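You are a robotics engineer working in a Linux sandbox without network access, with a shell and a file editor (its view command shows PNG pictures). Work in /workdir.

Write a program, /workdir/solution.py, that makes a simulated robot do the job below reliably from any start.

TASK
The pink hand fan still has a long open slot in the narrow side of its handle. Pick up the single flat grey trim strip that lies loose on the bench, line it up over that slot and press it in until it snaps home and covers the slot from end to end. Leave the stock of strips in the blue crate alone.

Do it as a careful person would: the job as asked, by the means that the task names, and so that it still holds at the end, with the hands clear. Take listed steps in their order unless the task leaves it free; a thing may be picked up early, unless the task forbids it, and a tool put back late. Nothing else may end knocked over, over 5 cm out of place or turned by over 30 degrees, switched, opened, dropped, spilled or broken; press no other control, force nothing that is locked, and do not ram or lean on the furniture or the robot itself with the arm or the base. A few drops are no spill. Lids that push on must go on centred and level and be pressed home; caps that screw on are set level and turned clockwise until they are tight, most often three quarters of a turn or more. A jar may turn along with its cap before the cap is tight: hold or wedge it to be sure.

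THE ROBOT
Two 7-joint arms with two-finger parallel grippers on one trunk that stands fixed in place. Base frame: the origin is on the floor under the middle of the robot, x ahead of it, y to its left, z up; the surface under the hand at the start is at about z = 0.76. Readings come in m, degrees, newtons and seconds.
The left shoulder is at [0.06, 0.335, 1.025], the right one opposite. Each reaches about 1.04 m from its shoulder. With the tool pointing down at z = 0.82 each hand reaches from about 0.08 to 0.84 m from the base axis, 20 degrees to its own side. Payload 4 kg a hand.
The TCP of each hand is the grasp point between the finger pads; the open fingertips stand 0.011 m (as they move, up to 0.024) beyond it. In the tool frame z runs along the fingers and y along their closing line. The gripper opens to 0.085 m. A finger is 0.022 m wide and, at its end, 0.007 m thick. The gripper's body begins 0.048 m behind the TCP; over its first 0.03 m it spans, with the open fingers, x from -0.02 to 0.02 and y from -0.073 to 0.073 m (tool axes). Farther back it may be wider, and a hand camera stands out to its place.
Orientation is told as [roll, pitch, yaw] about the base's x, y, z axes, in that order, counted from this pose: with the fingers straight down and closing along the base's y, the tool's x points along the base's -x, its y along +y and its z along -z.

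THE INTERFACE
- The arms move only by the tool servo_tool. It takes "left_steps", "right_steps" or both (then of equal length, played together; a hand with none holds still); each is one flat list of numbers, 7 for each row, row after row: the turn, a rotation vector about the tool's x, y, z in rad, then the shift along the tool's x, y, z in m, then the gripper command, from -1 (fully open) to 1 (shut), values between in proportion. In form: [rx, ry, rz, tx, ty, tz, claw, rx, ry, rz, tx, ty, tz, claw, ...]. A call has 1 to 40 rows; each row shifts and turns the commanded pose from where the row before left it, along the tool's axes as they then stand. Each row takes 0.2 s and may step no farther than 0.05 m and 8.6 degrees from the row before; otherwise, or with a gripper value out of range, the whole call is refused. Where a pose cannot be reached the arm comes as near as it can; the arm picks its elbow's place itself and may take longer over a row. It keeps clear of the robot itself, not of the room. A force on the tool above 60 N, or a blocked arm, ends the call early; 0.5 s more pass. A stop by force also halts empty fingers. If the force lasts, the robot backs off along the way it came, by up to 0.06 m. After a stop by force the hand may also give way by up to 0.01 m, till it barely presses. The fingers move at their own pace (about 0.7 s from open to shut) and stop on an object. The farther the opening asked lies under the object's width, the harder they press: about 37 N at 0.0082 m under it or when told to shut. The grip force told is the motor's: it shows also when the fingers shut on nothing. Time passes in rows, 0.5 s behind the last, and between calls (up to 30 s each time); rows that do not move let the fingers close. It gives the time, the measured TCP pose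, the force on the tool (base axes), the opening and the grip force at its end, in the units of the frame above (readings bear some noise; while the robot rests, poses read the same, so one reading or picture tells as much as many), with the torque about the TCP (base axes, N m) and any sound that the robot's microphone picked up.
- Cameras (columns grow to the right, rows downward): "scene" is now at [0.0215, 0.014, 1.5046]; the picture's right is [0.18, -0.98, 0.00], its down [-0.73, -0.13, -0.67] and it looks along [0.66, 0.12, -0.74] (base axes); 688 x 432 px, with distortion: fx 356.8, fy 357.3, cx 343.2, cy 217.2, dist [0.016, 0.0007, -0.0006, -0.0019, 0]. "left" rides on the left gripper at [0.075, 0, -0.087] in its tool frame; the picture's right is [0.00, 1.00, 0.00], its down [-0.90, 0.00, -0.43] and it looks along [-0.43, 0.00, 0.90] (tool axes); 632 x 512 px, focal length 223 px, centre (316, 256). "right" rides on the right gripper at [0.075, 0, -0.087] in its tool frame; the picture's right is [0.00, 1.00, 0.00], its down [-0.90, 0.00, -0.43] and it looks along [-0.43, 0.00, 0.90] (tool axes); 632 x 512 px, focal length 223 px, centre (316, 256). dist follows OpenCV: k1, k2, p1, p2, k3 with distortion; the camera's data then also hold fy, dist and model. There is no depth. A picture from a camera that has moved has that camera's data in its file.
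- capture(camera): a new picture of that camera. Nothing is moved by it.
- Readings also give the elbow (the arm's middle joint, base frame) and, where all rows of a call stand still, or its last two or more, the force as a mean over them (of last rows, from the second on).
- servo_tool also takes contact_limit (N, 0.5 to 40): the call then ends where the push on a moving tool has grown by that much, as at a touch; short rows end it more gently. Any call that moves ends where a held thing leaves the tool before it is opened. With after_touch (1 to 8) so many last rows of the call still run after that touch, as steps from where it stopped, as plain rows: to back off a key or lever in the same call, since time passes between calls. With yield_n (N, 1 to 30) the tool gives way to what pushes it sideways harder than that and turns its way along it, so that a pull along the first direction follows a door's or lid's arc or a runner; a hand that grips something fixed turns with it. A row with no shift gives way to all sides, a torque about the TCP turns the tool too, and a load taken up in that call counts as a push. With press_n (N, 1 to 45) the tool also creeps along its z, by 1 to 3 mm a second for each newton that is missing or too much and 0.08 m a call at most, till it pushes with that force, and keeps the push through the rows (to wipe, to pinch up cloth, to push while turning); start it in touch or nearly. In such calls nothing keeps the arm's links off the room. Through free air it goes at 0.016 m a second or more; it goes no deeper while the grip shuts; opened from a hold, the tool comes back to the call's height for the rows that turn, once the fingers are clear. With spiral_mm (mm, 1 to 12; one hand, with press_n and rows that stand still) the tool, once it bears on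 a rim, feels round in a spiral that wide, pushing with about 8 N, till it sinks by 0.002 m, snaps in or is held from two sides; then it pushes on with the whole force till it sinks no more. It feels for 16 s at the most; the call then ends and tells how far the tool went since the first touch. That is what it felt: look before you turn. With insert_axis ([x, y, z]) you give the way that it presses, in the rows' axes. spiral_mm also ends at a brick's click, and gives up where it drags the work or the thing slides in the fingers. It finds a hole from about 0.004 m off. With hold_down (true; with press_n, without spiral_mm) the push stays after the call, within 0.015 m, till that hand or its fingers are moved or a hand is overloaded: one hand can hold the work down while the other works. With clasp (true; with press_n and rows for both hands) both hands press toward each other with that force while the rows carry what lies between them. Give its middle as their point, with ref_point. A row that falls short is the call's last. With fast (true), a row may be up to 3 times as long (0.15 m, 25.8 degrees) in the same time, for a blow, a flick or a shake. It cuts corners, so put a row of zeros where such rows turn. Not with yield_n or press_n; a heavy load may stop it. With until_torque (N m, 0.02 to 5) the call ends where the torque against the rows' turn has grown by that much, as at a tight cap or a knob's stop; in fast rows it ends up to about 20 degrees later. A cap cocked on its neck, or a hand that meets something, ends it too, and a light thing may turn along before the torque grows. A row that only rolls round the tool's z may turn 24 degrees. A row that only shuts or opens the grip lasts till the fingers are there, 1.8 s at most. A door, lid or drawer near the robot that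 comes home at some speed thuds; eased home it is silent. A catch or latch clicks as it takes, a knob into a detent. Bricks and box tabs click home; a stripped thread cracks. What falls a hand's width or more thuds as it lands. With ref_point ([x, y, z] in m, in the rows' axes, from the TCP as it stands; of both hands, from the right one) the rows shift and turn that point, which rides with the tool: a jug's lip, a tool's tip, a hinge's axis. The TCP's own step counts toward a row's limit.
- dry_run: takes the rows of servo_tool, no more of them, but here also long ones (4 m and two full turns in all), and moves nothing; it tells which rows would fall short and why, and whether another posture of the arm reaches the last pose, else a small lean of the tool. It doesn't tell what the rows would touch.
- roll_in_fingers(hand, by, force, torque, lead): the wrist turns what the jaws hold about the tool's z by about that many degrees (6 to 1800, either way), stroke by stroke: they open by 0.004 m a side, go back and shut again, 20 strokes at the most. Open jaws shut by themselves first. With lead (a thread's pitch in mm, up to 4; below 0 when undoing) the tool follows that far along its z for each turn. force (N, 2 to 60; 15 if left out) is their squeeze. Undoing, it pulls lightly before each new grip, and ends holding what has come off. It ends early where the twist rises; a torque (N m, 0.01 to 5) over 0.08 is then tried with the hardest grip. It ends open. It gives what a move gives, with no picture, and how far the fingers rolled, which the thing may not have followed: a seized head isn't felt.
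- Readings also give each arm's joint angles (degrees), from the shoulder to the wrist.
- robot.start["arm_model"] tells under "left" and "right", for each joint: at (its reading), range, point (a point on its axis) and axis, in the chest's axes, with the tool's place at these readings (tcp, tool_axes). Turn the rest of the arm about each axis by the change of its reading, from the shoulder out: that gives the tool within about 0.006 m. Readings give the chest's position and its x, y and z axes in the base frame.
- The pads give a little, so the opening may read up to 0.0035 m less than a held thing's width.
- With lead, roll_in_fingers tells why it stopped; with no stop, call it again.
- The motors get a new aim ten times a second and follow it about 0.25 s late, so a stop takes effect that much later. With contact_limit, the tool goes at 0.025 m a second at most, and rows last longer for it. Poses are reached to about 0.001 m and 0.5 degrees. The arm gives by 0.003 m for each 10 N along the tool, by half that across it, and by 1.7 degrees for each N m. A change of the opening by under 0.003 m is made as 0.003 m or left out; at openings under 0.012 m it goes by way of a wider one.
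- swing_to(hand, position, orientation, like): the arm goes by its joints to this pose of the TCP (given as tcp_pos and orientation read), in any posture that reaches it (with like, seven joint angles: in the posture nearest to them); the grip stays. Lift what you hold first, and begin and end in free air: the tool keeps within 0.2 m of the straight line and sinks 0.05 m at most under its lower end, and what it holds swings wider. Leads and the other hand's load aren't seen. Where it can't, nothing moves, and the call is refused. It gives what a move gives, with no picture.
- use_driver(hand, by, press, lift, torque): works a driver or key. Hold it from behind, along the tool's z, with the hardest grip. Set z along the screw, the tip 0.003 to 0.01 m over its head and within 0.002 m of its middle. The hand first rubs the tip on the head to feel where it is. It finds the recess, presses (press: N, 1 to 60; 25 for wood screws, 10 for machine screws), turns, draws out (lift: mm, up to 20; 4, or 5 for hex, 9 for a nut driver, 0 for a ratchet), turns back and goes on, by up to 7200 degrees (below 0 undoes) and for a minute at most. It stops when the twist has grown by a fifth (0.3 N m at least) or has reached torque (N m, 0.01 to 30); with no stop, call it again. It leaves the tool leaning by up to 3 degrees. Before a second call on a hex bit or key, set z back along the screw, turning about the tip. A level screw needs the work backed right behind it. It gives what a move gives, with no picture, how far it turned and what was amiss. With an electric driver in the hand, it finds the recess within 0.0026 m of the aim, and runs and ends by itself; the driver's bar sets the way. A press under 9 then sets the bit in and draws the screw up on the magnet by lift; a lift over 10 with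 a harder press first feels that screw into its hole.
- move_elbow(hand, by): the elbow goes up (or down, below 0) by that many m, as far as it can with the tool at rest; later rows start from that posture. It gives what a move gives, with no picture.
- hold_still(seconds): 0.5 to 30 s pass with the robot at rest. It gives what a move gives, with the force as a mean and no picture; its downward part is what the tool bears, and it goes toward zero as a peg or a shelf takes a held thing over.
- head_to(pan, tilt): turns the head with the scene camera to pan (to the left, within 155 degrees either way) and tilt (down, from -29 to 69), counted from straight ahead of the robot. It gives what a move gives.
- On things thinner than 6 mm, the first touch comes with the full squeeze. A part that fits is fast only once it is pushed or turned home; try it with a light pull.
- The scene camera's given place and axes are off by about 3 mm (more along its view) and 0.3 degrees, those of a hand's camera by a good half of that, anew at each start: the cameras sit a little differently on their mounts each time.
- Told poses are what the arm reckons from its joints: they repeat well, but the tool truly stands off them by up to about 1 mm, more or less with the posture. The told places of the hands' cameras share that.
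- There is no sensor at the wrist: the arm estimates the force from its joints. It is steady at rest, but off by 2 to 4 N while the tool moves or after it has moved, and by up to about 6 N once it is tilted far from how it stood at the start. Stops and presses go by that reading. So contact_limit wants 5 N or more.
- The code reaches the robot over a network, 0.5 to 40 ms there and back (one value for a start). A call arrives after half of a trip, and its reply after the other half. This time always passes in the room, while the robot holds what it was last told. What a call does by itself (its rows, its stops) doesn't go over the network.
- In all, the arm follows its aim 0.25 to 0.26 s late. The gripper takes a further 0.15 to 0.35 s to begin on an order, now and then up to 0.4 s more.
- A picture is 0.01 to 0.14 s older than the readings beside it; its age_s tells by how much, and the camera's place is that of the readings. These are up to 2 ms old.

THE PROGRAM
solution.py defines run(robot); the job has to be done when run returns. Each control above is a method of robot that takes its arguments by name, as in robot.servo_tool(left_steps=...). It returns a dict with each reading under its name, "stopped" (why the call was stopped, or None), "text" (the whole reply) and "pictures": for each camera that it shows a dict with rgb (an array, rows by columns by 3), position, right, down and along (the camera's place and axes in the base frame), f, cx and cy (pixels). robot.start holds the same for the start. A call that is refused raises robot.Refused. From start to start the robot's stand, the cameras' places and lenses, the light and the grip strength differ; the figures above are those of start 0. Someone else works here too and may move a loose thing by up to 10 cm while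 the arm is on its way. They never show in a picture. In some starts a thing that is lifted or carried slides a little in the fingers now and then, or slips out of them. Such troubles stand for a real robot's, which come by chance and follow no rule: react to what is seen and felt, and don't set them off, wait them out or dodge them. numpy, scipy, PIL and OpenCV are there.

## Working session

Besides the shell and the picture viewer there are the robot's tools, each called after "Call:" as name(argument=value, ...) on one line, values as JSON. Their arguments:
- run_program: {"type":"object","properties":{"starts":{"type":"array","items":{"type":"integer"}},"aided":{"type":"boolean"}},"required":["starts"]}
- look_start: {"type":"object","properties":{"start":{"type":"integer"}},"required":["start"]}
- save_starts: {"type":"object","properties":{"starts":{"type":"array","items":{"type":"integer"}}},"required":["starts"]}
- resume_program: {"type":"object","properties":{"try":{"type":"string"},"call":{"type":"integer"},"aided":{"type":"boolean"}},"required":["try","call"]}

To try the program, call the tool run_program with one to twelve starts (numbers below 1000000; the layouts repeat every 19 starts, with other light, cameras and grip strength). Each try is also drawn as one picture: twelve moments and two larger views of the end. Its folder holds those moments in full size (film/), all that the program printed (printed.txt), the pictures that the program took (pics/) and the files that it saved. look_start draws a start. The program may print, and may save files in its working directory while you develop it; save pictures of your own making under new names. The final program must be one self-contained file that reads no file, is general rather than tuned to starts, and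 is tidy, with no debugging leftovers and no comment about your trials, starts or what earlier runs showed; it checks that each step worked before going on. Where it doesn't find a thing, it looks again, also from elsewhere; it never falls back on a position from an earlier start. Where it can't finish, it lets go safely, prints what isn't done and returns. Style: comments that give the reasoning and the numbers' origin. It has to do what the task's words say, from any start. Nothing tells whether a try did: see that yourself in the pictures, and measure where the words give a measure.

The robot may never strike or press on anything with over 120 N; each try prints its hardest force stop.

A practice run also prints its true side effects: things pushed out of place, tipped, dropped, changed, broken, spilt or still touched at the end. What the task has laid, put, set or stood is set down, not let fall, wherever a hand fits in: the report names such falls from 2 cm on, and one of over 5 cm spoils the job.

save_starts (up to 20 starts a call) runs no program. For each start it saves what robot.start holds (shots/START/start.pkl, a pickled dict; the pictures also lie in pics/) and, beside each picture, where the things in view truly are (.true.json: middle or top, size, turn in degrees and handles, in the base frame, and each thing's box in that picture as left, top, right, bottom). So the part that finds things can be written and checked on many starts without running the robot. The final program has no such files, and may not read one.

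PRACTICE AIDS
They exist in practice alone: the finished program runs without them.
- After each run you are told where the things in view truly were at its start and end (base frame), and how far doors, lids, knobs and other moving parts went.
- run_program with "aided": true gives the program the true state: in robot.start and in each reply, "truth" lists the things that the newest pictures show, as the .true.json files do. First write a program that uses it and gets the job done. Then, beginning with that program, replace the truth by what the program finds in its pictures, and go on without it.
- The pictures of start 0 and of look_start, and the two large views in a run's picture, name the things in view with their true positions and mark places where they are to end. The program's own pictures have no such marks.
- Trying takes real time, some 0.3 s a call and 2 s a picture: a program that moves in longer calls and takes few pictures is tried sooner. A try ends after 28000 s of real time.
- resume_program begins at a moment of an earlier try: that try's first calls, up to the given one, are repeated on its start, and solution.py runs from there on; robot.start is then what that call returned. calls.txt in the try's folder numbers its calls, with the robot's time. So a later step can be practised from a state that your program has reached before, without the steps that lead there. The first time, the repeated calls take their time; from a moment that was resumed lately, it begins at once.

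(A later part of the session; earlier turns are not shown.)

```bash
cd /workdir && cat dev/p1*.py
```

```text
"""Snap the loose trim strip into the slot of the hand fan.

Lengths are in metres and angles in degrees. A pose is a 4 x 4 matrix in the base frame.
"""
import cv2
import numpy as np
from scipy.ndimage import gaussian_filter1d
from scipy.optimize import least_squares
from scipy.spatial.transform import Rotation

MM = 1e-3
BENCH_Z = 0.76
BENCH_ZONE = (0.25, 1.10, -0.55, 0.55)

STRIP_LENGTH, STRIP_WIDTH, STRIP_THICKNESS = 85 * MM, 14.3 * MM, 2 * MM
CUTOUT_X = 32.2 * MM
SLOT_LENGTH, SLOT_WIDTH, SLOT_DEPTH = 71.2 * MM, 9.1 * MM, 2 * MM
HANDLE_WIDTH, BUTT_X, BUTT_RADIUS = 23.9 * MM, -45.7 * MM, 10.5 * MM
HINGE_X, HINGE_RADIUS = 58.2 * MM, 10.7 * MM
HEAD_X, HEAD_WIDTH = (71 * MM, 127 * MM), 58 * MM
RIM_HEIGHT = 42.5 * MM
FAN_SLOPE = 3.2


def pose(position=(0, 0, 0), heading=0.0, slope=0.0, roll=0.0):
    matrix = np.eye(4)
    matrix[:3, :3] = Rotation.from_euler("ZYX", [heading, -slope, roll], degrees=True).as_matrix()
    matrix[:3, 3] = position
    return matrix


def angles(matrix):
    return Rotation.from_matrix(matrix[:3, :3]).as_euler("ZYX", degrees=True) * [1, -1, 1]


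def place(matrix, points):
    return np.asarray(points) @ matrix[:3, :3].T + matrix[:3, 3]


def relative(frame, matrix):
    return np.linalg.inv(frame) @ matrix


def wrap(angle):
    return (angle + 180) % 360 - 180


class View:
    def __init__(self, picture):
        self.picture = picture
        self.position = np.asarray(picture["position"], float)
        self.axes = np.array([picture[name] for name in ("right", "down", "along")], float)
        red, green, blue = np.moveaxis(picture["rgb"].astype(np.float32), 2, 0)
        light = 255 * (picture["rgb"].astype(np.float32) / 255) ** 2.2
        self.layers = {"grey": (red + green + blue) / 3, "bluish": blue - red, "blue": blue,
                       "pale": np.minimum(red, blue), "tint": light[..., 2] - light[..., 0]}

    def project(self, points):
        x, y, z = np.moveaxis((points - self.position) @ self.axes.T, -1, 0)
        x, y = x / np.maximum(z, 0.01), y / np.maximum(z, 0.01)
        lens = self.picture
        if lens.get("dist") is not None:
            k1, k2, p1, p2, k3 = lens["dist"]
            r2 = x * x + y * y
            gain = 1 + r2 * (k1 + r2 * (k2 + r2 * k3))
            x, y = (x * gain + 2 * p1 * x * y + p2 * (r2 + 2 * x * x),
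                    y * gain + 2 * p2 * x * y + p1 * (r2 + 2 * y * y))
        return np.stack([lens["cx"] + lens["f"] * x, lens["cy"] + lens.get("fy", lens["f"]) * y], -1)

    def sample(self, layer, pixels):
        pixels = np.clip(pixels, -1e4, 1e4).astype(np.float32)
        return cv2.remap(self.layers[layer], pixels[..., 0], pixels[..., 1], cv2.INTER_CUBIC)


def stadium(x, y, length, width):
    """Distance outside a round-ended bar that lies along x."""
    return np.hypot(np.maximum(np.abs(x) - (length - width) / 2, 0), y) - width / 2


def strip_template(x, y):
    outside = stadium(x, y, STRIP_LENGTH, STRIP_WIDTH)
    return outside < 0, outside < 9 * MM


def fan_template(x, y):
    nose = HINGE_X + HINGE_RADIUS
    handle = stadium(x - (nose + BUTT_X) / 2, y, nose - BUTT_X, HANDLE_WIDTH)
    head = np.maximum(np.maximum(HEAD_X[0] - x, x - HEAD_X[1]), np.abs(y) - HEAD_WIDTH / 2)
    outside = np.minimum(handle, head)
    return (outside < 0) - 0.5 * (stadium(x, y, SLOT_LENGTH, SLOT_WIDTH) < 0), outside < 14 * MM


def match(view, layers, template, reach, height, zone, cell, headings):
    xs, ys = np.arange(zone[0], zone[1], cell), np.arange(zone[2], zone[3], cell)
    grid = np.stack(np.broadcast_arrays(xs[None, :], ys[:, None], height), -1)
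    pixels = view.project(grid)
    plans = [(view.sample(layer, pixels), floor) for layer, floor in layers.items()]
    half = int(reach / cell)
    u, v = np.meshgrid(*2 * [(np.arange(3 * (2 * half + 1)) - 3 * half - 1) * cell / 3])
    best, best_heading = np.full(grid.shape[:2], -1.0, np.float32), np.zeros(grid.shape[:2])
    for heading in headings:
        c, s = np.cos(np.radians(heading)), np.sin(np.radians(heading))
        shade, weight = (cv2.resize(part.astype(np.float32), (2 * half + 1,) * 2, interpolation=cv2.INTER_AREA)
                         for part in template(c * u + s * v, c * v - s * u))
        weight /= weight.sum()
        shade -= (weight * shade).sum()
        shade /= np.sqrt((weight * shade ** 2).sum())
        score = 0
        for plan, floor in plans:
            variance = cv2.filter2D(plan ** 2, -1, weight) - cv2.filter2D(plan, -1, weight) ** 2
            score += cv2.filter2D(plan, -1, weight * shade) / np.sqrt(np.abs(variance) + floor ** 2) / len(plans)
        best_heading[score > best] = heading
        best = np.maximum(best, score)
    peaks = np.argwhere(best == cv2.dilate(best, np.ones((int(0.05 / cell) | 1,) * 2)))
    peaks = sorted(map(tuple, peaks), key=lambda peak: -best[peak])[:4]
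    return [(float(best[peak]), pose(grid[peak], best_heading[peak])) for peak in peaks]


def outline(x0, x1, width, radius, z=0.0):
    """Points and anticlockwise tangents, side by side, of a rectangle with rounded corners."""
    rows = [(x, side * width / 2, z, -side, 0, 0)
            for x in np.arange(x0 + radius, x1 - radius, 1.5 * MM) for side in (1, -1)]
    for turn in np.radians(np.arange(5, 360, 10)):
        c, s = np.cos(turn), np.sin(turn)
        rows.append(((x1 - radius if c > 0 else x0 + radius) + radius * c,
                     np.sign(s) * (width / 2 - radius) + radius * s, z, -s, c, 0))
    return np.array(rows)


STRIP_EDGE = outline(-STRIP_LENGTH / 2, STRIP_LENGTH / 2, STRIP_WIDTH, STRIP_WIDTH / 2)
STRIP_ENDS = STRIP_EDGE[np.abs(STRIP_EDGE[:, 0]) > 20 * MM]
SLOT_EDGE = outline(-SLOT_LENGTH / 2, SLOT_LENGTH / 2, SLOT_WIDTH, SLOT_WIDTH / 2, -SLOT_DEPTH)
_body = outline(BUTT_X, 0.1, HANDLE_WIDTH, BUTT_RADIUS)
_nose = outline(0, HINGE_X + HINGE_RADIUS, 2 * HINGE_RADIUS, HINGE_RADIUS)
HANDLE_EDGE = np.vstack([_body[_body[:, 0] < 52 * MM], _nose[_nose[:, 0] > HINGE_X + MM]])
HANDLE_ENDS = HANDLE_EDGE[(HANDLE_EDGE[:, 0] > 28 * MM) | (HANDLE_EDGE[:, 0] < -38 * MM)]


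def find_edges(view, frame, edge, layer, sign, search):
    pixels = view.project(place(frame, edge[:, :3]))
    tangent = view.project(place(frame, edge[:, :3] + 0.1 * MM * edge[:, 3:])) - pixels
    tangent /= np.linalg.norm(tangent, axis=1, keepdims=True)
    normal = tangent[:, ::-1] * [-1, 1]
    steps = np.arange(-search - 2, search + 2.01, 0.25)
    line = pixels[:, None] + normal[:, None] * steps[:, None]
    profile = np.mean([view.sample(layer, line + side * tangent[:, None]) for side in (-0.7, 0, 0.7)], 0)
    rise = 4 * sign * gaussian_filter1d(profile, 2.0, axis=1, order=1)
    top = np.argmax(rise[:, 8:-8], 1) + 8
    before, peak, after = (rise[np.arange(len(top)), top + k] for k in (-1, 0, 1))
    offset = steps[top] + 0.125 * np.clip((before - after) / np.minimum(before - 2 * peak + after, -1e-6), -2, 2)
    return pixels + normal * offset[:, None], normal, peak


def fit(view, guess, parts, freedom, searches=(5, 3, 1.5)):
    """parts: (edge, layer, sign, least strength); freedom: sigma of x y z (mm), heading slope roll."""
    spread = np.r_[freedom, [0.4] * len(parts)]
    values = np.zeros(len(spread))

    def frame_at(values):
        return guess @ pose(values[:3] * MM, *values[3:6])

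    def misses(values):
        frame = frame_at(values)
        return np.concatenate([((view.project(place(frame, part[0][:, :3])) - pixels) * normal).sum(1) + bloom
                               for part, (pixels, normal, _), bloom in zip(parts, found, values[6:])])

    def cost(values):
        miss = misses(values)[clear] / 0.3
        return np.r_[np.sign(miss) * np.sqrt(np.log1p((miss / softness) ** 2)) * softness, values / spread]

    for search in searches:
        found = [find_edges(view, frame_at(values), *part[:3], search) for part in parts]
        clear = np.concatenate([peak > part[3] for part, (_, _, peak) in zip(parts, found)])
        softness = search / 1.5
        values = least_squares(cost, values, x_scale=np.minimum(spread, 1), max_nfev=30).x
    fit.last = values
    return frame_at(values), float(np.mean(clear & (np.abs(misses(values)) < 0.6)))


def cutout_contrast(view, strip):
    """How much the strip is broken at the cut-out's place, at its +x end less at its -x end."""
    across = np.linspace(-2.5, 2.5, 5) * MM
    dips = []
    for end in (1, -1):
        grid = np.stack(np.broadcast_arrays(end * (CUTOUT_X + np.array([-4, 0, 4])[:, None] * MM), across, 0), -1)
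        before, middle, after = view.sample("blue", view.project(place(strip, grid))).mean(1)
        dips.append((before + after) / 2 - middle)
    return dips[0] - dips[1]


def around(matrix, reach):
    x, y = matrix[:2, 3]
    return x - reach, x + reach, y - reach, y + reach


def strip_candidates(view, zone, cell, height=BENCH_Z + STRIP_THICKNESS):
    return match(view, {"blue": 12, "bluish": 5}, strip_template, 53 * MM, height, zone, cell, np.arange(0, 180, 4))


def fan_candidates(view, zone, cell):
    return match(view, {"pale": 20}, fan_template, 145 * MM, BENCH_Z + RIM_HEIGHT, zone, cell, np.arange(0, 360, 5))


def slot_template(x, y):
    outside = stadium(x, y, SLOT_LENGTH, SLOT_WIDTH)
    return outside > 0, outside < 6 * MM


def fit_loose_strip(view, guess, tilt=0.3):
    fits = [fit(view, guess, [(STRIP_EDGE, layer, -1, least)], [5, 5, 5, 4, tilt, 0.3])
            for layer, least in (("grey", 6), ("tint", 2))]
    return fits[0] if fits[0][1] > 0.85 else max(fits, key=lambda item: item[1])


def see_strip(view, near, reach):
    for score, guess in strip_candidates(view, around(near, reach), 1.5 * MM, near[2, 3])[:3]:
        strip, agreement = fit_loose_strip(view, guess)
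        contrast = cutout_contrast(view, strip)
        DEBUG("  strip?", round(score, 2), round(agreement, 2), round(contrast), strip[:3, 3], angles(strip))
        if agreement > 0.75 and abs(contrast) > 15:
            return strip @ pose(heading=0 if contrast > 0 else 180)
    return None


def see_slot(view, near, reach):
    for score, guess in fan_candidates(view, around(near, reach), 2 * MM)[:2]:
        headings = angles(guess)[0] + np.arange(-5, 5.1, 1.25)
        _, guess = match(view, {"grey": 10}, slot_template, 43 * MM, near[2, 3] - SLOT_DEPTH,
                         around(guess, 60 * MM), MM, headings)[0]
        slot, agreement = fit(view, guess @ pose((0, 0, SLOT_DEPTH), slope=FAN_SLOPE),
                              [(SLOT_EDGE, "grey", 1, 8)], [5, 5, 5, 4, 0.2, 0.2])
        DEBUG("  slot?", round(score, 2), round(agreement, 2), slot[:3, 3], angles(slot))
        if agreement > 0.8:
            return slot
    return None


def DEBUG(*items):
    with np.printoptions(precision=4, suppress=True, linewidth=200):
        print(*items)
"""Snap the loose trim strip into the slot in the handle of the hand fan.

The head camera finds strip and fan roughly. The hand camera then measures both from straight
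above, so that its mounting error is the same for both and cancels. The strip is pinched by its
long edges, lined up over the slot, let go just above it and pressed until the snap is heard.
Every round of the job begins with a fresh look at the strip, so a strip that was moved or has
slipped out of the fingers is taken up from wherever and however it lies.

Lengths are in metres and angles in degrees. A pose is a 4 x 4 matrix in the base frame.
"""
from contextlib import suppress

import cv2
import numpy as np
from scipy.ndimage import gaussian_filter1d
from scipy.optimize import least_squares
from scipy.spatial.transform import Rotation

MM = 1e-3
BENCH_Z = 0.76                          # as stated; a fingertip measures it before it matters
BENCH_ZONE = (0.25, 1.10, -0.55, 0.55)  # x and y limits of the bench within the arms' reach

# Sizes of the two parts, measured in close pictures and by touch.
# Strip frame: the middle of its upper face, x toward the cut-out for the charging port.
STRIP_LENGTH, STRIP_WIDTH, STRIP_THICKNESS = 85 * MM, 14.3 * MM, 2 * MM
CUTOUT_X = 32.2 * MM
RING_X, RING_RADIUS = 22.4 * MM, 1.7 * MM  # a mark that only the outer face has
# Slot frame: the middle of the slot at the level of its rim, x toward the fan's head. The port
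# lies at that end, so the strip is home where the two frames coincide.
SLOT_LENGTH, SLOT_WIDTH, SLOT_DEPTH = 71.2 * MM, 9.1 * MM, 2 * MM  # the dark opening in the recess
HANDLE_WIDTH, BUTT_X, BUTT_RADIUS = 23.9 * MM, -45.7 * MM, 10.5 * MM
NOSE_X, NOSE_RADIUS = 68.9 * MM, 10.7 * MM
HEAD_X, HEAD_WIDTH, HEAD_TOP = (71 * MM, 127 * MM), 58 * MM, 10 * MM
RIM_HEIGHT = 42.4 * MM  # of the slot's middle over the bench
FAN_SLOPE = 3.2         # the fan rests on its butt and on its thicker head


# ---------------------------------------------------------------------------------------- poses

def pose(position=(0, 0, 0), heading=0.0, slope=0.0, roll=0.0):
    """A frame whose x axis points along heading and rises by slope."""
    matrix = np.eye(4)
    matrix[:3, :3] = Rotation.from_euler("ZYX", [heading, -slope, roll], degrees=True).as_matrix()
    matrix[:3, 3] = position
    return matrix


def angles(matrix):
    """Heading, slope and roll of a pose."""
    return Rotation.from_matrix(matrix[:3, :3]).as_euler("ZYX", degrees=True) * [1, -1, 1]


def place(matrix, points):
    return np.asarray(points) @ matrix[:3, :3].T + matrix[:3, 3]


def relative(frame, matrix):
    return np.linalg.inv(frame) @ matrix


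def raised(matrix, by):
    return pose((0, 0, by)) @ matrix


def at_height(matrix, z):
    return raised(matrix, z - matrix[2, 3])


def wrap(angle):
    return (angle + 180) % 360 - 180


def agree(first, second, along, across, turn):
    """Whether two poses are the same seen from above, within these limits."""
    miss = relative(pose(first[:3, 3], angles(first)[0]), second)
    return abs(miss[0, 3]) < along and abs(miss[1, 3]) < across and abs(angles(miss)[0]) < turn


# --------------------------------------------------------------------------------------- vision

class View:
    """A picture with its camera, split into the layers in which the parts stand out."""

    def __init__(self, picture, shows_gripper=False):
        self.picture = picture
        self.position = np.asarray(picture["position"], float)
        self.axes = np.array([picture[name] for name in ("right", "down", "along")], float)
        rgb, gain = picture["rgb"].astype(np.float32), np.ones(3, np.float32)
        if shows_gripper:
            # Its body, a slightly bluish black at the picture's foot, tells the colour cast.
            rows, columns = rgb.shape[:2]
            cast = rgb[-rows // 8:, columns * 4 // 9:columns * 5 // 9].mean((0, 1))
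            gain = np.float32([0.98, 1, 1.03]) * cast[1] / cast
        red, green, blue = np.moveaxis(np.minimum(rgb * gain, 255), 2, 0)
        other = np.maximum(red, green)
        # Highlights are clipped and so have no cast; they keep their blue, or they'd turn yellow.
        kept_blue = np.maximum(blue, rgb[..., 2] * gain[2] ** (1 - (rgb[..., 2] / 255) ** 3))
< truncated lines 338-376 >
...ge(zone[0], zone[1], cell), np.arange(zone[2], zone[3], cell)
    return np.stack(np.broadcast_arrays(xs[None, :], ys[:, None], height), -1)


def stadium(x, y, length, width):
    """Distance outside a round-ended bar that lies along x."""
    return np.hypot(np.maximum(np.abs(x) - (length - width) / 2, 0), y) - width / 2


# A template gives a thing's brightness from above, and the area in which that is compared.

def strip_template(x, y):
    outside = stadium(x, y, STRIP_LENGTH, STRIP_WIDTH)
    return outside < 0, outside < 9 * MM


def upright_strip_template(x, y):
    """Compared well past its ends, so that the longer edges of other things score less."""
    outside = stadium(x, y, STRIP_LENGTH - STRIP_WIDTH / 2, 1.3 * STRIP_THICKNESS)
    return outside < 0, stadium(x, y, STRIP_LENGTH + 50 * MM, 20 * MM) < 0


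def slot_template(x, y):
    outside = stadium(x, y, SLOT_LENGTH, SLOT_WIDTH)
    return outside > 0, outside < 6 * MM


def fan_template(x, y):
    handle = stadium(x - (NOSE_X + BUTT_X) / 2, y, NOSE_X - BUTT_X, HANDLE_WIDTH)
    head = np.maximum(np.maximum(HEAD_X[0] - x, x - HEAD_X[1]), np.abs(y) - HEAD_WIDTH / 2)
    outside = np.minimum(handle, head)
    return (outside < 0) - 0.5 * (stadium(x, y, SLOT_LENGTH, SLOT_WIDTH) < 0), outside < 14 * MM


def match(view, layers, template, radius, grid, headings):
    """The best four (score, pose) of a template on a level grid, by normalised correlation.

    That score, at most 1, hardly depends on the light or a colour cast. layers gives each layer
    with the contrast under which it is taken for mere grain; radius bounds the template.
    """
    cell = grid[0, 1, 0] - grid[0, 0, 0]
    plans = [(view.at(layer, grid), grain) for layer, grain in layers.items()]
    size = 2 * int(radius / cell) + 1
    u, v = np.meshgrid(*2 * [(np.arange(3 * size) - (3 * size - 1) / 2) * cell / 3])
    best, best_heading = np.full(grid.shape[:2], -1.0, np.float32), np.zeros(grid.shape[:2])
    for heading in headings:
        c, s = np.cos(np.radians(heading)), np.sin(np.radians(heading))
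        shade, weight = (cv2.resize(np.float32(part), (size, size), interpolation=cv2.INTER_AREA)
                         for part in template(c * u + s * v, c * v - s * u))
        weight /= weight.sum()
        shade -= (weight * shade).sum()
        shade /= np.sqrt((weight * shade ** 2).sum())
        score = 0
        for plan, grain in plans:
            variance = cv2.filter2D(plan ** 2, -1, weight) - cv2.filter2D(plan, -1, weight) ** 2
            score += cv2.filter2D(plan, -1, weight * shade) / np.sqrt(np.abs(variance) + grain ** 2)
        best_heading[score > best] = heading
        best = np.maximum(best, score)
    peaks = np.argwhere(best == cv2.dilate(best, np.ones((int(0.05 / cell) | 1,) * 2)))
    peaks = sorted(map(tuple, peaks), key=lambda peak: -best[peak])[:4]
    return [(best[peak] / len(plans), pose(grid[peak], best_heading[peak])) for peak in peaks]


def strip_candidates(view, zone, cell):
    grid = level_grid(zone, BENCH_Z + STRIP_THICKNESS, cell)
    return match(view, {"pale": 12, "bluish": 5}, strip_template, 53 * MM, grid, range(0, 180, 4))


def fan_candidates(view, zone, cell):
    grid = level_grid(zone, BENCH_Z + RIM_HEIGHT, cell)
    return match(view, {"pale": 20}, fan_template, 145 * MM, grid, range(0, 360, 5))


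def outline(x0, x1, width, radius, z=0.0):
    """Rows of point and anticlockwise tangent round a rectangle with rounded corners."""
    rows = [(x, side * width / 2, z, -side, 0, 0)
            for x in np.arange(x0 + radius, x1 - radius, 1.5 * MM) for side in (1, -1)]
    for turn in np.radians(np.arange(5, 360, 10)):
        c, s = np.cos(turn), np.sin(turn)
        rows.append(((x1 - radius if c > 0 else x0 + radius) + radius * c,
                     np.sign(s) * (width / 2 - radius) + radius * s, z, -s, c, 0))
    return np.array(rows)


def handle_outline():
    body = outline(BUTT_X, 2 * NOSE_X, HANDLE_WIDTH, BUTT_RADIUS)
    nose = outline(0, NOSE_X, 2 * NOSE_RADIUS, NOSE_RADIUS)
    taper = NOSE_X - NOSE_RADIUS  # the handle narrows just before its nose; that part is left out
    return np.vstack([body[body[:, 0] < taper - 6 * MM], nose[nose[:, 0] > taper + MM]])


STRIP_EDGE = outline(-STRIP_LENGTH / 2, STRIP_LENGTH / 2, STRIP_WIDTH, STRIP_WIDTH / 2)
SLOT_EDGE = outline(-SLOT_LENGTH / 2, SLOT_LENGTH / 2, SLOT_WIDTH, SLOT_WIDTH / 2, -SLOT_DEPTH)
HANDLE_EDGE = handle_outline()
# What the fingers neither hide nor shade while they hold the strip's middle.
STRIP_ENDS = STRIP_EDGE[np.abs(STRIP_EDGE[:, 0]) > 20 * MM]
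HANDLE_ENDS = HANDLE_EDGE[(HANDLE_EDGE[:, 0] > 28 * MM) | (HANDLE_EDGE[:, 0] < -38 * MM)]
# Kinds of edge: a layer, and the least change in it per pixel, outward, that is more than grain.
ON_BENCH = ("grey", -6)  # strip and fan are brighter than the bench
DARK_HOLE = ("red", 6)   # the slot is darker than the pink handle
ON_FAN = ("bluish", -2)  # tells the strip from the shadow of the recess beside it
IN_HAND = ("tint", -2)   # stays true where the ground behind the strip is now bright, now dark


def find_edges(view, frame, edge, kind, search):
    """Across each outline point, the steepest edge of this kind within search pixels."""
    layer, step = kind
    pixels = view.project(place(frame, edge[:, :3]))
    tangent = view.project(place(frame, edge[:, :3] + 0.1 * MM * edge[:, 3:])) - pixels
    tangent /= np.linalg.norm(tangent, axis=1, keepdims=True)
    outward = tangent[:, ::-1] * [-1, 1]
    offsets = np.arange(-search - 2, search + 2.01, 0.25)  # 2 px spare each side for smoothing
    line = pixels[:, None] + outward[:, None] * offsets[:, None]
    profile = np.mean([view.sample(layer, line + k * tangent[:, None]) for k in (-0.7, 0, 0.7)], 0)
    rise = 4 * np.sign(step) * gaussian_filter1d(profile, 2.0, axis=1, order=1)
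    top = np.argmax(rise[:, 8:-8], 1) + 8
    before, peak, after = (rise[np.arange(len(top)), top + k] for k in (-1, 0, 1))
    vertex = np.clip((before - after) / np.minimum(before - 2 * peak + after, -1e-6), -2, 2) / 8
    return pixels + outward * (offsets[top] + vertex)[:, None], outward, peak > abs(step)


def fit(view, guess, edge, kind, doubt):
    """Move a pose till its outline lies on the picture's edges.

    doubt is how far the guess may be off in its x, y, z (mm), heading, slope and roll. Gives the
    pose and the share of the outline that has an edge within 0.6 px.
    """
    doubt = np.r_[doubt, 0.4]  # the seventh unknown: bright things bloom by some tenths of a pixel
    values = np.zeros(7)

    def frame(values):
        return guess @ pose(values[:3] * MM, *values[3:6])

    def misses(values):
        pixels = view.project(place(frame(values), edge[:, :3]))
        return ((pixels - found) * outward).sum(1) + values[6]

    def cost(values):
        # A Cauchy loss, so that edges of other things do not pull; it tightens with the search.
        soft = 0.2 * search
        miss = misses(values)[clear]
        miss = np.sign(miss) * np.sqrt(np.log1p((miss / soft) ** 2)) * soft
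        return np.r_[miss / 0.3, values / doubt]  # an edge is found to about 0.3 px

    for search in (9, 5, 3, 1.5) if doubt[:3].max() > 5 else (5, 3, 1.5):
        found, outward, clear = find_edges(view, frame(values), edge, kind, search)
        values = least_squares(cost, values, x_scale=np.minimum(doubt, 1), max_nfev=30).x
    share = np.mean(clear & (np.abs(misses(values)) < 0.6))
    DEBUG("    fit", len(edge), kind[0], round(share, 2), values.round(2))
    return frame(values), share


def fit_handle(view, slot, edge=HANDLE_EDGE):
    """The slot's pose from the handle's outline, for when the strip hides the slot itself."""
    slot, share = fit(view, slot, edge, ON_BENCH, (6, 6, 0.7, 3, 0.1, 0.1))
    return slot if share > 0.65 else None  # a strip lying across it hides up to a quarter


def turned_to_cutout(view, strip):
    """The strip's pose with x toward its cut-out; None if it has none, and so is no strip."""
    along, across = np.array([-4, 0, 4])[:, None] * MM, np.linspace(-2.5, 2.5, 5) * MM
    dips = []
    for end in (1, -1):
        patch = np.stack(np.broadcast_arrays(end * (CUTOUT_X + along), across, 0), -1)
        before, middle, after = view.at("blue", place(strip, patch)).mean(1)
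        dips.append((before + after) / 2 - middle)
    DEBUG("    cutout", np.round(dips))
    if abs(dips[0] - dips[1]) < 20:  # the cut-out is darker by 50 levels or more
        return None
    return strip @ pose(heading=0 if dips[0] > dips[1] else 180)


def shows_ring(view, strip):
    """Whether the outer face is up. Needs a view from 0.15 m or nearer."""
    turns = np.radians(np.arange(0, 360, 15))
    circle = np.stack([np.cos(turns), np.sin(turns), 0 * turns], -1)
    circles = (RING_RADIUS + np.array([-1.1, 0, 1.1]) * MM)[:, None, None] * circle
    contrasts = []
    for centre in level_grid(around(pose((RING_X, 0, 0)), 0.6 * MM), 0, 0.3 * MM).reshape(-1, 3):
        inside, on, outside = view.at("grey", place(strip, centre + circles)).mean(1)
        contrasts.append(((inside + outside) / 2 - on) / max(on, 50))
    DEBUG("    ring", round(max(contrasts), 3))
    return max(contrasts) > 0.02  # even blurred, the ring is 3 % darker; grain makes about 1 %


def see_flat_strip(view, near):
    """The strip lying flat on the bench within 0.2 m of a place, or None."""
    for score, guess in strip_candidates(view, around(near, 0.2), 1.5 * MM)[:3]:
        DEBUG("  flat?", round(score, 2), guess[:3, 3], angles(guess)[0])
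        if score > 0.4:
            strip, share = fit(view, guess, STRIP_EDGE, ON_BENCH, (5, 5, 5, 4, 0.3, 0.3))
            strip = turned_to_cutout(view, strip)
            if share > 0.75 and strip is not None and abs(strip[2, 3] - guess[2, 3]) < 12 * MM:
                return strip
    return None


def match_on_fan(view, slot, template, height, least_score):
    """The pose, at a height over the rim, of a strip whose middle is over the handle; or None."""
    grid = level_grid(around(slot, 0.1), slot[2, 3] + height, MM)
    headings = angles(slot)[0] + np.arange(-90, 90, 3)
    for score, guess in match(view, {"bluish": 5}, template, 68 * MM, grid, headings):
        x, y = relative(slot, guess)[:2, 3]
        DEBUG("  on fan?", template.__name__[:7], round(score, 2), guess[:3, 3], angles(guess)[0])
        if score > least_score and abs(x) < 50 * MM and abs(y) < HANDLE_WIDTH / 2:
            return slot @ pose((x, y, height), angles(relative(slot, guess))[0])
    return None


def see_strip_on_fan(view, slot):
    """The strip lying on the handle or in its recess, or None."""
    # It scores 0.8 to 0.9; the face of an upright strip, seen aslant, scores up to 0.6.
    guess = match_on_fan(view, slot, strip_template, STRIP_THICKNESS, 0.68)
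    if guess is None:
        # Glare washes its colour out; but then an open slot, at 150 levels or less, still shows.
        middle_line = place(slot, level_grid((-34 * MM, 27 * MM, 0, MM), 0, MM))
        if view.at("grey", middle_line).min() < 180:
            return None
        guess = raised(slot, STRIP_THICKNESS)
    strip, share = fit(view, guess, STRIP_EDGE, ON_FAN, (3, 3, 0.7, 3, 0.3, 0.3))
    return turned_to_cutout(view, strip) if share > 0.55 else None


def see_upright_on_fan(view, slot):
    """The strip standing on its edge across the slot, or None."""
    # It scores 0.5 to 0.6; the edges of a flat strip or of the handle stay under 0.4.
    return match_on_fan(view, slot, upright_strip_template, 9 * MM, 0.44)


def see_leaning_strip(view, near):
    """Place and direction of a strip that leans on something, or None.

    Its outline may then be anything, so it is known by its colour: in light or shade its blue
    exceeds its red and green by 15 % or more, that of the other pale things by 12 % at the most.
    """
    grid = level_grid(around(near, 0.2), BENCH_Z + STRIP_WIDTH, MM)
    bluish, red = (cv2.GaussianBlur(view.at(layer, grid), (0, 0), 1) for layer in ("bluish", "red"))
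    coloured = (bluish > 0.13 * np.maximum(red, 100)) & (red > 55)  # dark things are left out
    _, labels, stats, _ = cv2.connectedComponentsWithStats(np.uint8(coloured))
    bars = []
    for label in 1 + np.flatnonzero(stats[1:, cv2.CC_STAT_AREA] > 80):
        points = grid[labels == label]
        variances, axes = np.linalg.eigh(np.cov(points[:, :2].T))
        width, length = np.sqrt(12 * np.abs(variances))  # as for an evenly filled bar
        DEBUG("  unsettled?", points.mean(0), round(length * 1e3), round(width * 1e3))
        if 0.6 < length / STRIP_LENGTH < 1.25 and width < 1.4 * STRIP_WIDTH:
            bars.append(pose(points.mean(0), np.degrees(np.arctan2(axes[1, 1], axes[0, 1]))))
    return min(bars, key=lambda bar: np.linalg.norm((bar - near)[:2, 3]), default=None)


def see_upright_strip(view, near):
    """The same for a strip that stands on its edge, and so is too thin to show much colour."""
    grid = level_grid(around(near, 0.14), BENCH_Z + STRIP_WIDTH, MM)
    score, strip = match(view, {"blue": 12, "bluish": 3}, upright_strip_template, 68 * MM, grid,
                         range(0, 180, 2))[0]
    DEBUG("  upright?", round(score, 2), strip[:3, 3], angles(strip)[0])
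    return strip if score > 0.62 else None  # the bench's own edge scores up to 0.6


def see_slot(view, near, may_be_covered=False):
    """The slot's pose if the fan is within 0.25 m of a place, or None."""
    for score, fan in fan_candidates(view, around(near, 0.25), 2 * MM)[:2]:
        DEBUG("  fan?", round(score, 2), fan[:3, 3], angles(fan)[0])
        if score > 0.5:
            grid = level_grid(around(fan, 60 * MM), fan[2, 3] - SLOT_DEPTH, MM)
            headings = angles(fan)[0] + np.linspace(-5, 5, 9)
            guess = match(view, {"grey": 10}, slot_template, 43 * MM, grid, headings)[0][1]
            slot, share = fit(view, guess @ pose((0, 0, SLOT_DEPTH), slope=FAN_SLOPE),
                              SLOT_EDGE, DARK_HOLE, (5, 5, 5, 4, 0.2, 0.2))
            if share > 0.85 and abs(slot[2, 3] - fan[2, 3]) < 14 * MM:
                return slot
            if may_be_covered:
                return fit_handle(view, at_height(fan, near[2, 3]) @ pose(slope=FAN_SLOPE))
    return None


def bare_places(view, strip):
    """Points of the bench, each with its distance from the nearest edge or thing but the strip."""
    cell = 4 * MM
    grid = level_grid(BENCH_ZONE, BENCH_Z + STRIP_THICKNESS, cell)
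    grey = view.at("grey", grid)
    plain = (np.abs(grey - cv2.blur(grey, (9, 9))) < 18) & (grey > 0)  # the mats are mottled by 10
    plain |= np.linalg.norm(grid - strip[:3, 3], axis=-1) < 0.07
    room = cell * cv2.distanceTransform(np.pad(np.uint8(plain), 1), cv2.DIST_L2, 5)[1:-1, 1:-1]
    places = zip(grid[::5, ::5].reshape(-1, 3), room[::5, ::5].ravel())
    return [(point, free) for point, free in places if free > 0.11]  # strip and gripper need that
```

```bash
cd /workdir && cat dev/p2_arm.py
```

```text
# ------------------------------------------------------------------------------------------ arm

# Hand frame: the back corner of the nearly shut fingertips, half a finger's width behind the TCP
# and 24 mm beyond it; z runs up the fingers and x toward the camera. With a slope the hand leans
# back. That corner is then its lowest part, fit to pinch a thin thing off the bench, and at a
# slope of 30 to 40 the camera stands straight over it.
HAND_IN_TOOL = pose((-11 * MM, 0, 24 * MM), roll=180)
TOOL_IN_HAND = np.linalg.inv(HAND_IN_TOOL)
FULL_OPENING = 85 * MM
CARRY_HEIGHT = 65 * MM  # over the bench; the fan's head is 52 mm high
ARRIVED = (6 * MM, 6 * MM, 6 * MM, 4)  # along, across, up, turned: far more than friction leaves
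# The gripper from its tips upward: z, its back and front x, and how far it stands out beside the
# opening. From the stated sizes, and from the hand camera's picture for the fingers' linkage.
GRIPPER_SHAPE = MM * np.array([(0, -2, 24, 7), (10, -2, 24, 12), (38, -2, 24, 13),
                               (42, -2, 24, 30), (60, -2, 24, 45), (72, -30, 52, 55),
                               (110, -30, 52, 62)])


class Setback(Exception):
    """A step did not work out; the job goes on with a fresh look."""


class Unfinished(Exception):
    """The job cannot be done."""


def clears_fan(slot, hand, opening):
    """Whether the gripper keeps clear of the fan, which stands on its side and may topple."""
    z, back, front, beside = np.linspace(GRIPPER_SHAPE[:-1], GRIPPER_SHAPE[1:], 6).reshape(-1, 4).T
    x = np.linspace(back, front, 7)[:, None]
    y = np.linspace(-1, 1, 13)[:, None] * (opening / 2 + beside)
    points = np.stack(np.broadcast_arrays(x, y, z), -1).reshape(-1, 3)
    x, y, z = place(relative(slot, hand), points).T
    margin = 6 * MM  # covers the errors of camera and arm, and the button on the handle's side
    return not any(((x > begin - margin) & (x < HEAD_X[1] + margin)
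                    & (np.abs(y) < width / 2 + margin) & (z < top + margin)).any()
                   for begin, width, top in ((BUTT_X, HANDLE_WIDTH, 0),
                                             (HEAD_X[0], HEAD_WIDTH, HEAD_TOP)))


class Arm:
    """One arm, moved by poses of its hand frame."""

    def __init__(self, job, side):
        self.job, self.side = job, side
        self.sign = 1 if side == "left" else -1
        self.opening = FULL_OPENING
        self.at_rest = None  # its readings when first parked
        self.unreached = []  # poses that it fell short of
        model = job.readings["arm_model"][side]
        shoulder, elbow, wrist = (np.array(model["point"][joint]) for joint in (1, 3, 5))
        self.shoulder = shoulder + job.readings["chest position"]
        self.span = np.linalg.norm(elbow - shoulder) + np.linalg.norm(wrist - elbow)
        self.hand_length = np.linalg.norm(np.array(model["tcp"]) - wrist)

    def reading(self, name):
        return np.array(self.job.readings[f"{self.side}_{name}"], float)

    def hand(self):
        roll, pitch, heading = self.reading("orientation")
        tool = pose(self.reading("tcp_pos"), heading, -pitch, roll) @ pose(slope=180)
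        return tool @ HAND_IN_TOOL

    def holds(self, width, give=2.5 * MM):
        return self.opening < width and -give < self.reading("grip_width") - width < 2.5 * MM

    def bearing(self, point):
        x, y = point[:2] - self.shoulder[:2]
        return np.degrees(np.arctan2(y, x))

    def wrist(self, hand):
        return place(hand @ TOOL_IN_HAND, (0, 0, -self.hand_length))

    def reaches(self, hand):
        """With the elbow bent by less than its 145, and the wrist (117 at most) not turned back."""
        wrist = self.wrist(hand)
        return (0.37 * self.span < np.linalg.norm(wrist - self.shoulder) < self.span - 0.02
                and abs(wrap(angles(hand)[0] - self.bearing(wrist))) < 125
                and sum(agree(missed, hand, 0.03, 0.03, 15) for missed in self.unreached) < 2)

    def is_at(self, target, along, across, up, turn):
        return (agree(target, self.hand(), along, across, turn)
                and abs(self.hand()[2, 3] - target[2, 3]) < up)

    def rows(self, waypoints, step):
        """Rows through the waypoints, none longer than step nor turning by over 8 degrees.

        The fingertips' height changes evenly, so they never dip. Seen from above it is the wrist
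        that goes straight, which keeps the whole way within reach if its ends are.
        """
        def coordinates(hand):
            # Headings are counted round the way to the bench's middle, so as never to turn back.
            heading, lean, roll = angles(hand)
            heading = wrap(heading + 25 * self.sign) - 25 * self.sign
            return np.r_[self.wrist(hand)[:2], hand[2, 3], heading, lean, roll]

        def hand_at(x, y, z, *attitude):
            offset = self.wrist(pose((0, 0, 0), *attitude))
            return pose((x - offset[0], y - offset[1], z), *attitude)

        def longest_step(path):
            tcps = [(hand @ TOOL_IN_HAND)[:3, 3] for hand in path]
            return np.linalg.norm(np.diff(tcps, axis=0), axis=1).max()

        rows, here = [], self.hand()
        for target in waypoints:
            ends = coordinates(here), coordinates(target)
            fine = [hand_at(*along) for along in np.linspace(*ends, 11)]
            turn = np.abs(ends[1] - ends[0])[3:].sum()
            count = int(max(10 * longest_step(fine) / step, turn / 8))
            for along in np.linspace(*ends, count + 2)[1:]:
                there = hand_at(*along)
                change = relative(here @ TOOL_IN_HAND, there @ TOOL_IN_HAND)
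                rows.append([*Rotation.from_matrix(change[:3, :3]).as_rotvec(), *change[:3, 3],
                             1 - 2 * self.opening / FULL_OPENING])
                here = there
        return rows

    def move(self, *waypoints, step=0.04, **limits):
        """Move the hand; gives the reason if it was stopped on the way."""
        rows = self.rows(waypoints, step)
        for first in range(0, len(rows), 40):
            steps = [float(value) for row in rows[first:first + 40] for value in row]
            reply = self.job.call("servo_tool", **{f"{self.side}_steps": steps}, **limits)
            if reply["stopped"]:
                DEBUG("  stopped:", reply["stopped"][:100], self.hand()[:3, 3])
                return reply["stopped"]
        return None

    def go(self, *waypoints, step=0.04):
        """A move through free air, which has to arrive."""
        stopped = self.move(*waypoints, step=step)
        if stopped:
            raise Setback(stopped)
        if not self.is_at(waypoints[-1], *ARRIVED):
            self.unreached.append(waypoints[-1])
            raise Setback(f"the {self.side} arm fell short")

    def rise(self, z):
        if self.hand()[2, 3] < z - 3 * MM:
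            self.go(at_height(self.hand(), z), step=0.02)

    def fingers(self, opening):
        self.opening = opening
        self.move(self.hand())

    def park(self):
        """Beside the bench's middle, out of the other arm's way and the head camera's view."""
        self.move(at_height(self.hand(), max(self.hand()[2, 3], BENCH_Z + 0.14)),
                  pose((0.40, 0.42 * self.sign, 1.03), -100 * self.sign))
        if self.at_rest is None:
            self.at_rest = list(map(self.reading, ("tcp_pos", "orientation", "joint angles")))

    def unwind(self):
        """Park in the first posture: moves with a straight wrist wind the joints to their ends."""
        self.park()
        position, orientation, joints = self.at_rest
        DEBUG("  unwind", self.reading("joint angles"), joints)
        if np.abs(self.reading("joint angles") - joints).max() > 30:
            with suppress(self.job.robot.Refused):  # then the posture as it is has to do
                self.job.call("swing_to", hand=self.side, position=position.tolist(),
                              orientation=orientation.tolist(), like=joints.tolist())
            DEBUG("  unwound", self.reading("joint angles"), self.job.readings["t"], self.job.readings["stopped"])

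    def hover(self, target):
        """Bring the empty hand over a pose.

        A wrist that has flipped on the way would soon reach a joint's end, so then it comes anew.
        """
        self.rise(self.job.bench + CARRY_HEIGHT)
        self.opening = FULL_OPENING
        self.move(raised(target, CARRY_HEIGHT))
        if self.reading("joint angles")[5] < 0:
            DEBUG("flipped", self.reading("joint angles"))
            self.unwind()
        if not self.is_at(raised(target, CARRY_HEIGHT), *ARRIVED):
            self.go(raised(target, CARRY_HEIGHT))

    def look(self):
        reply = self.job.call("capture", camera=self.side)
        return View(reply["pictures"][self.side], shows_gripper=True)

    def touch_down(self, depth):
        """Lower the hand till it bears on something; gives its height there.

        The force estimate is noisy enough to stop a free move, so a touch counts only once a
        further try gets no deeper.
        """
        floor = self.hand()[2, 3] - depth
        for _ in range(5):
            before = self.hand()[2, 3]
            stopped = self.move(at_height(self.hand(), floor), step=MM, contact_limit=5)
            if before - self.hand()[2, 3] < 0.6 * MM:
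                return self.hand()[2, 3]
            if not stopped:
                break
        raise Setback("the fingers felt nothing where they should have touched")

    def land(self, target, *limits):
        """Come down on a pose within the limits of is_at, more exactly than one move does.

        Friction leaves the hand up to 1 mm short, and small corrections do not move it at all.
        But the shortfall repeats, so the hand comes in again the same way with a better aim.
        """
        for gain in (1, 0.7, 0.5, 0.5, 0.5, 0.5):
            miss = relative(self.hand(), target)
            aim = self.hand() @ pose(gain * miss[:3, 3], *(gain * angles(miss)))
            run_up = place(pose(heading=angles(aim)[0]), (-2 * MM, 2.5 * MM, 4 * MM))
            self.go(pose(run_up) @ aim, aim)
            DEBUG("  landed", (relative(pose(target[:3, 3], angles(target)[0]), self.hand())[:3, 3] * 1e3).round(2), round(angles(self.hand())[0] - angles(target)[0], 2))
            if self.is_at(target, *limits):
                return
```

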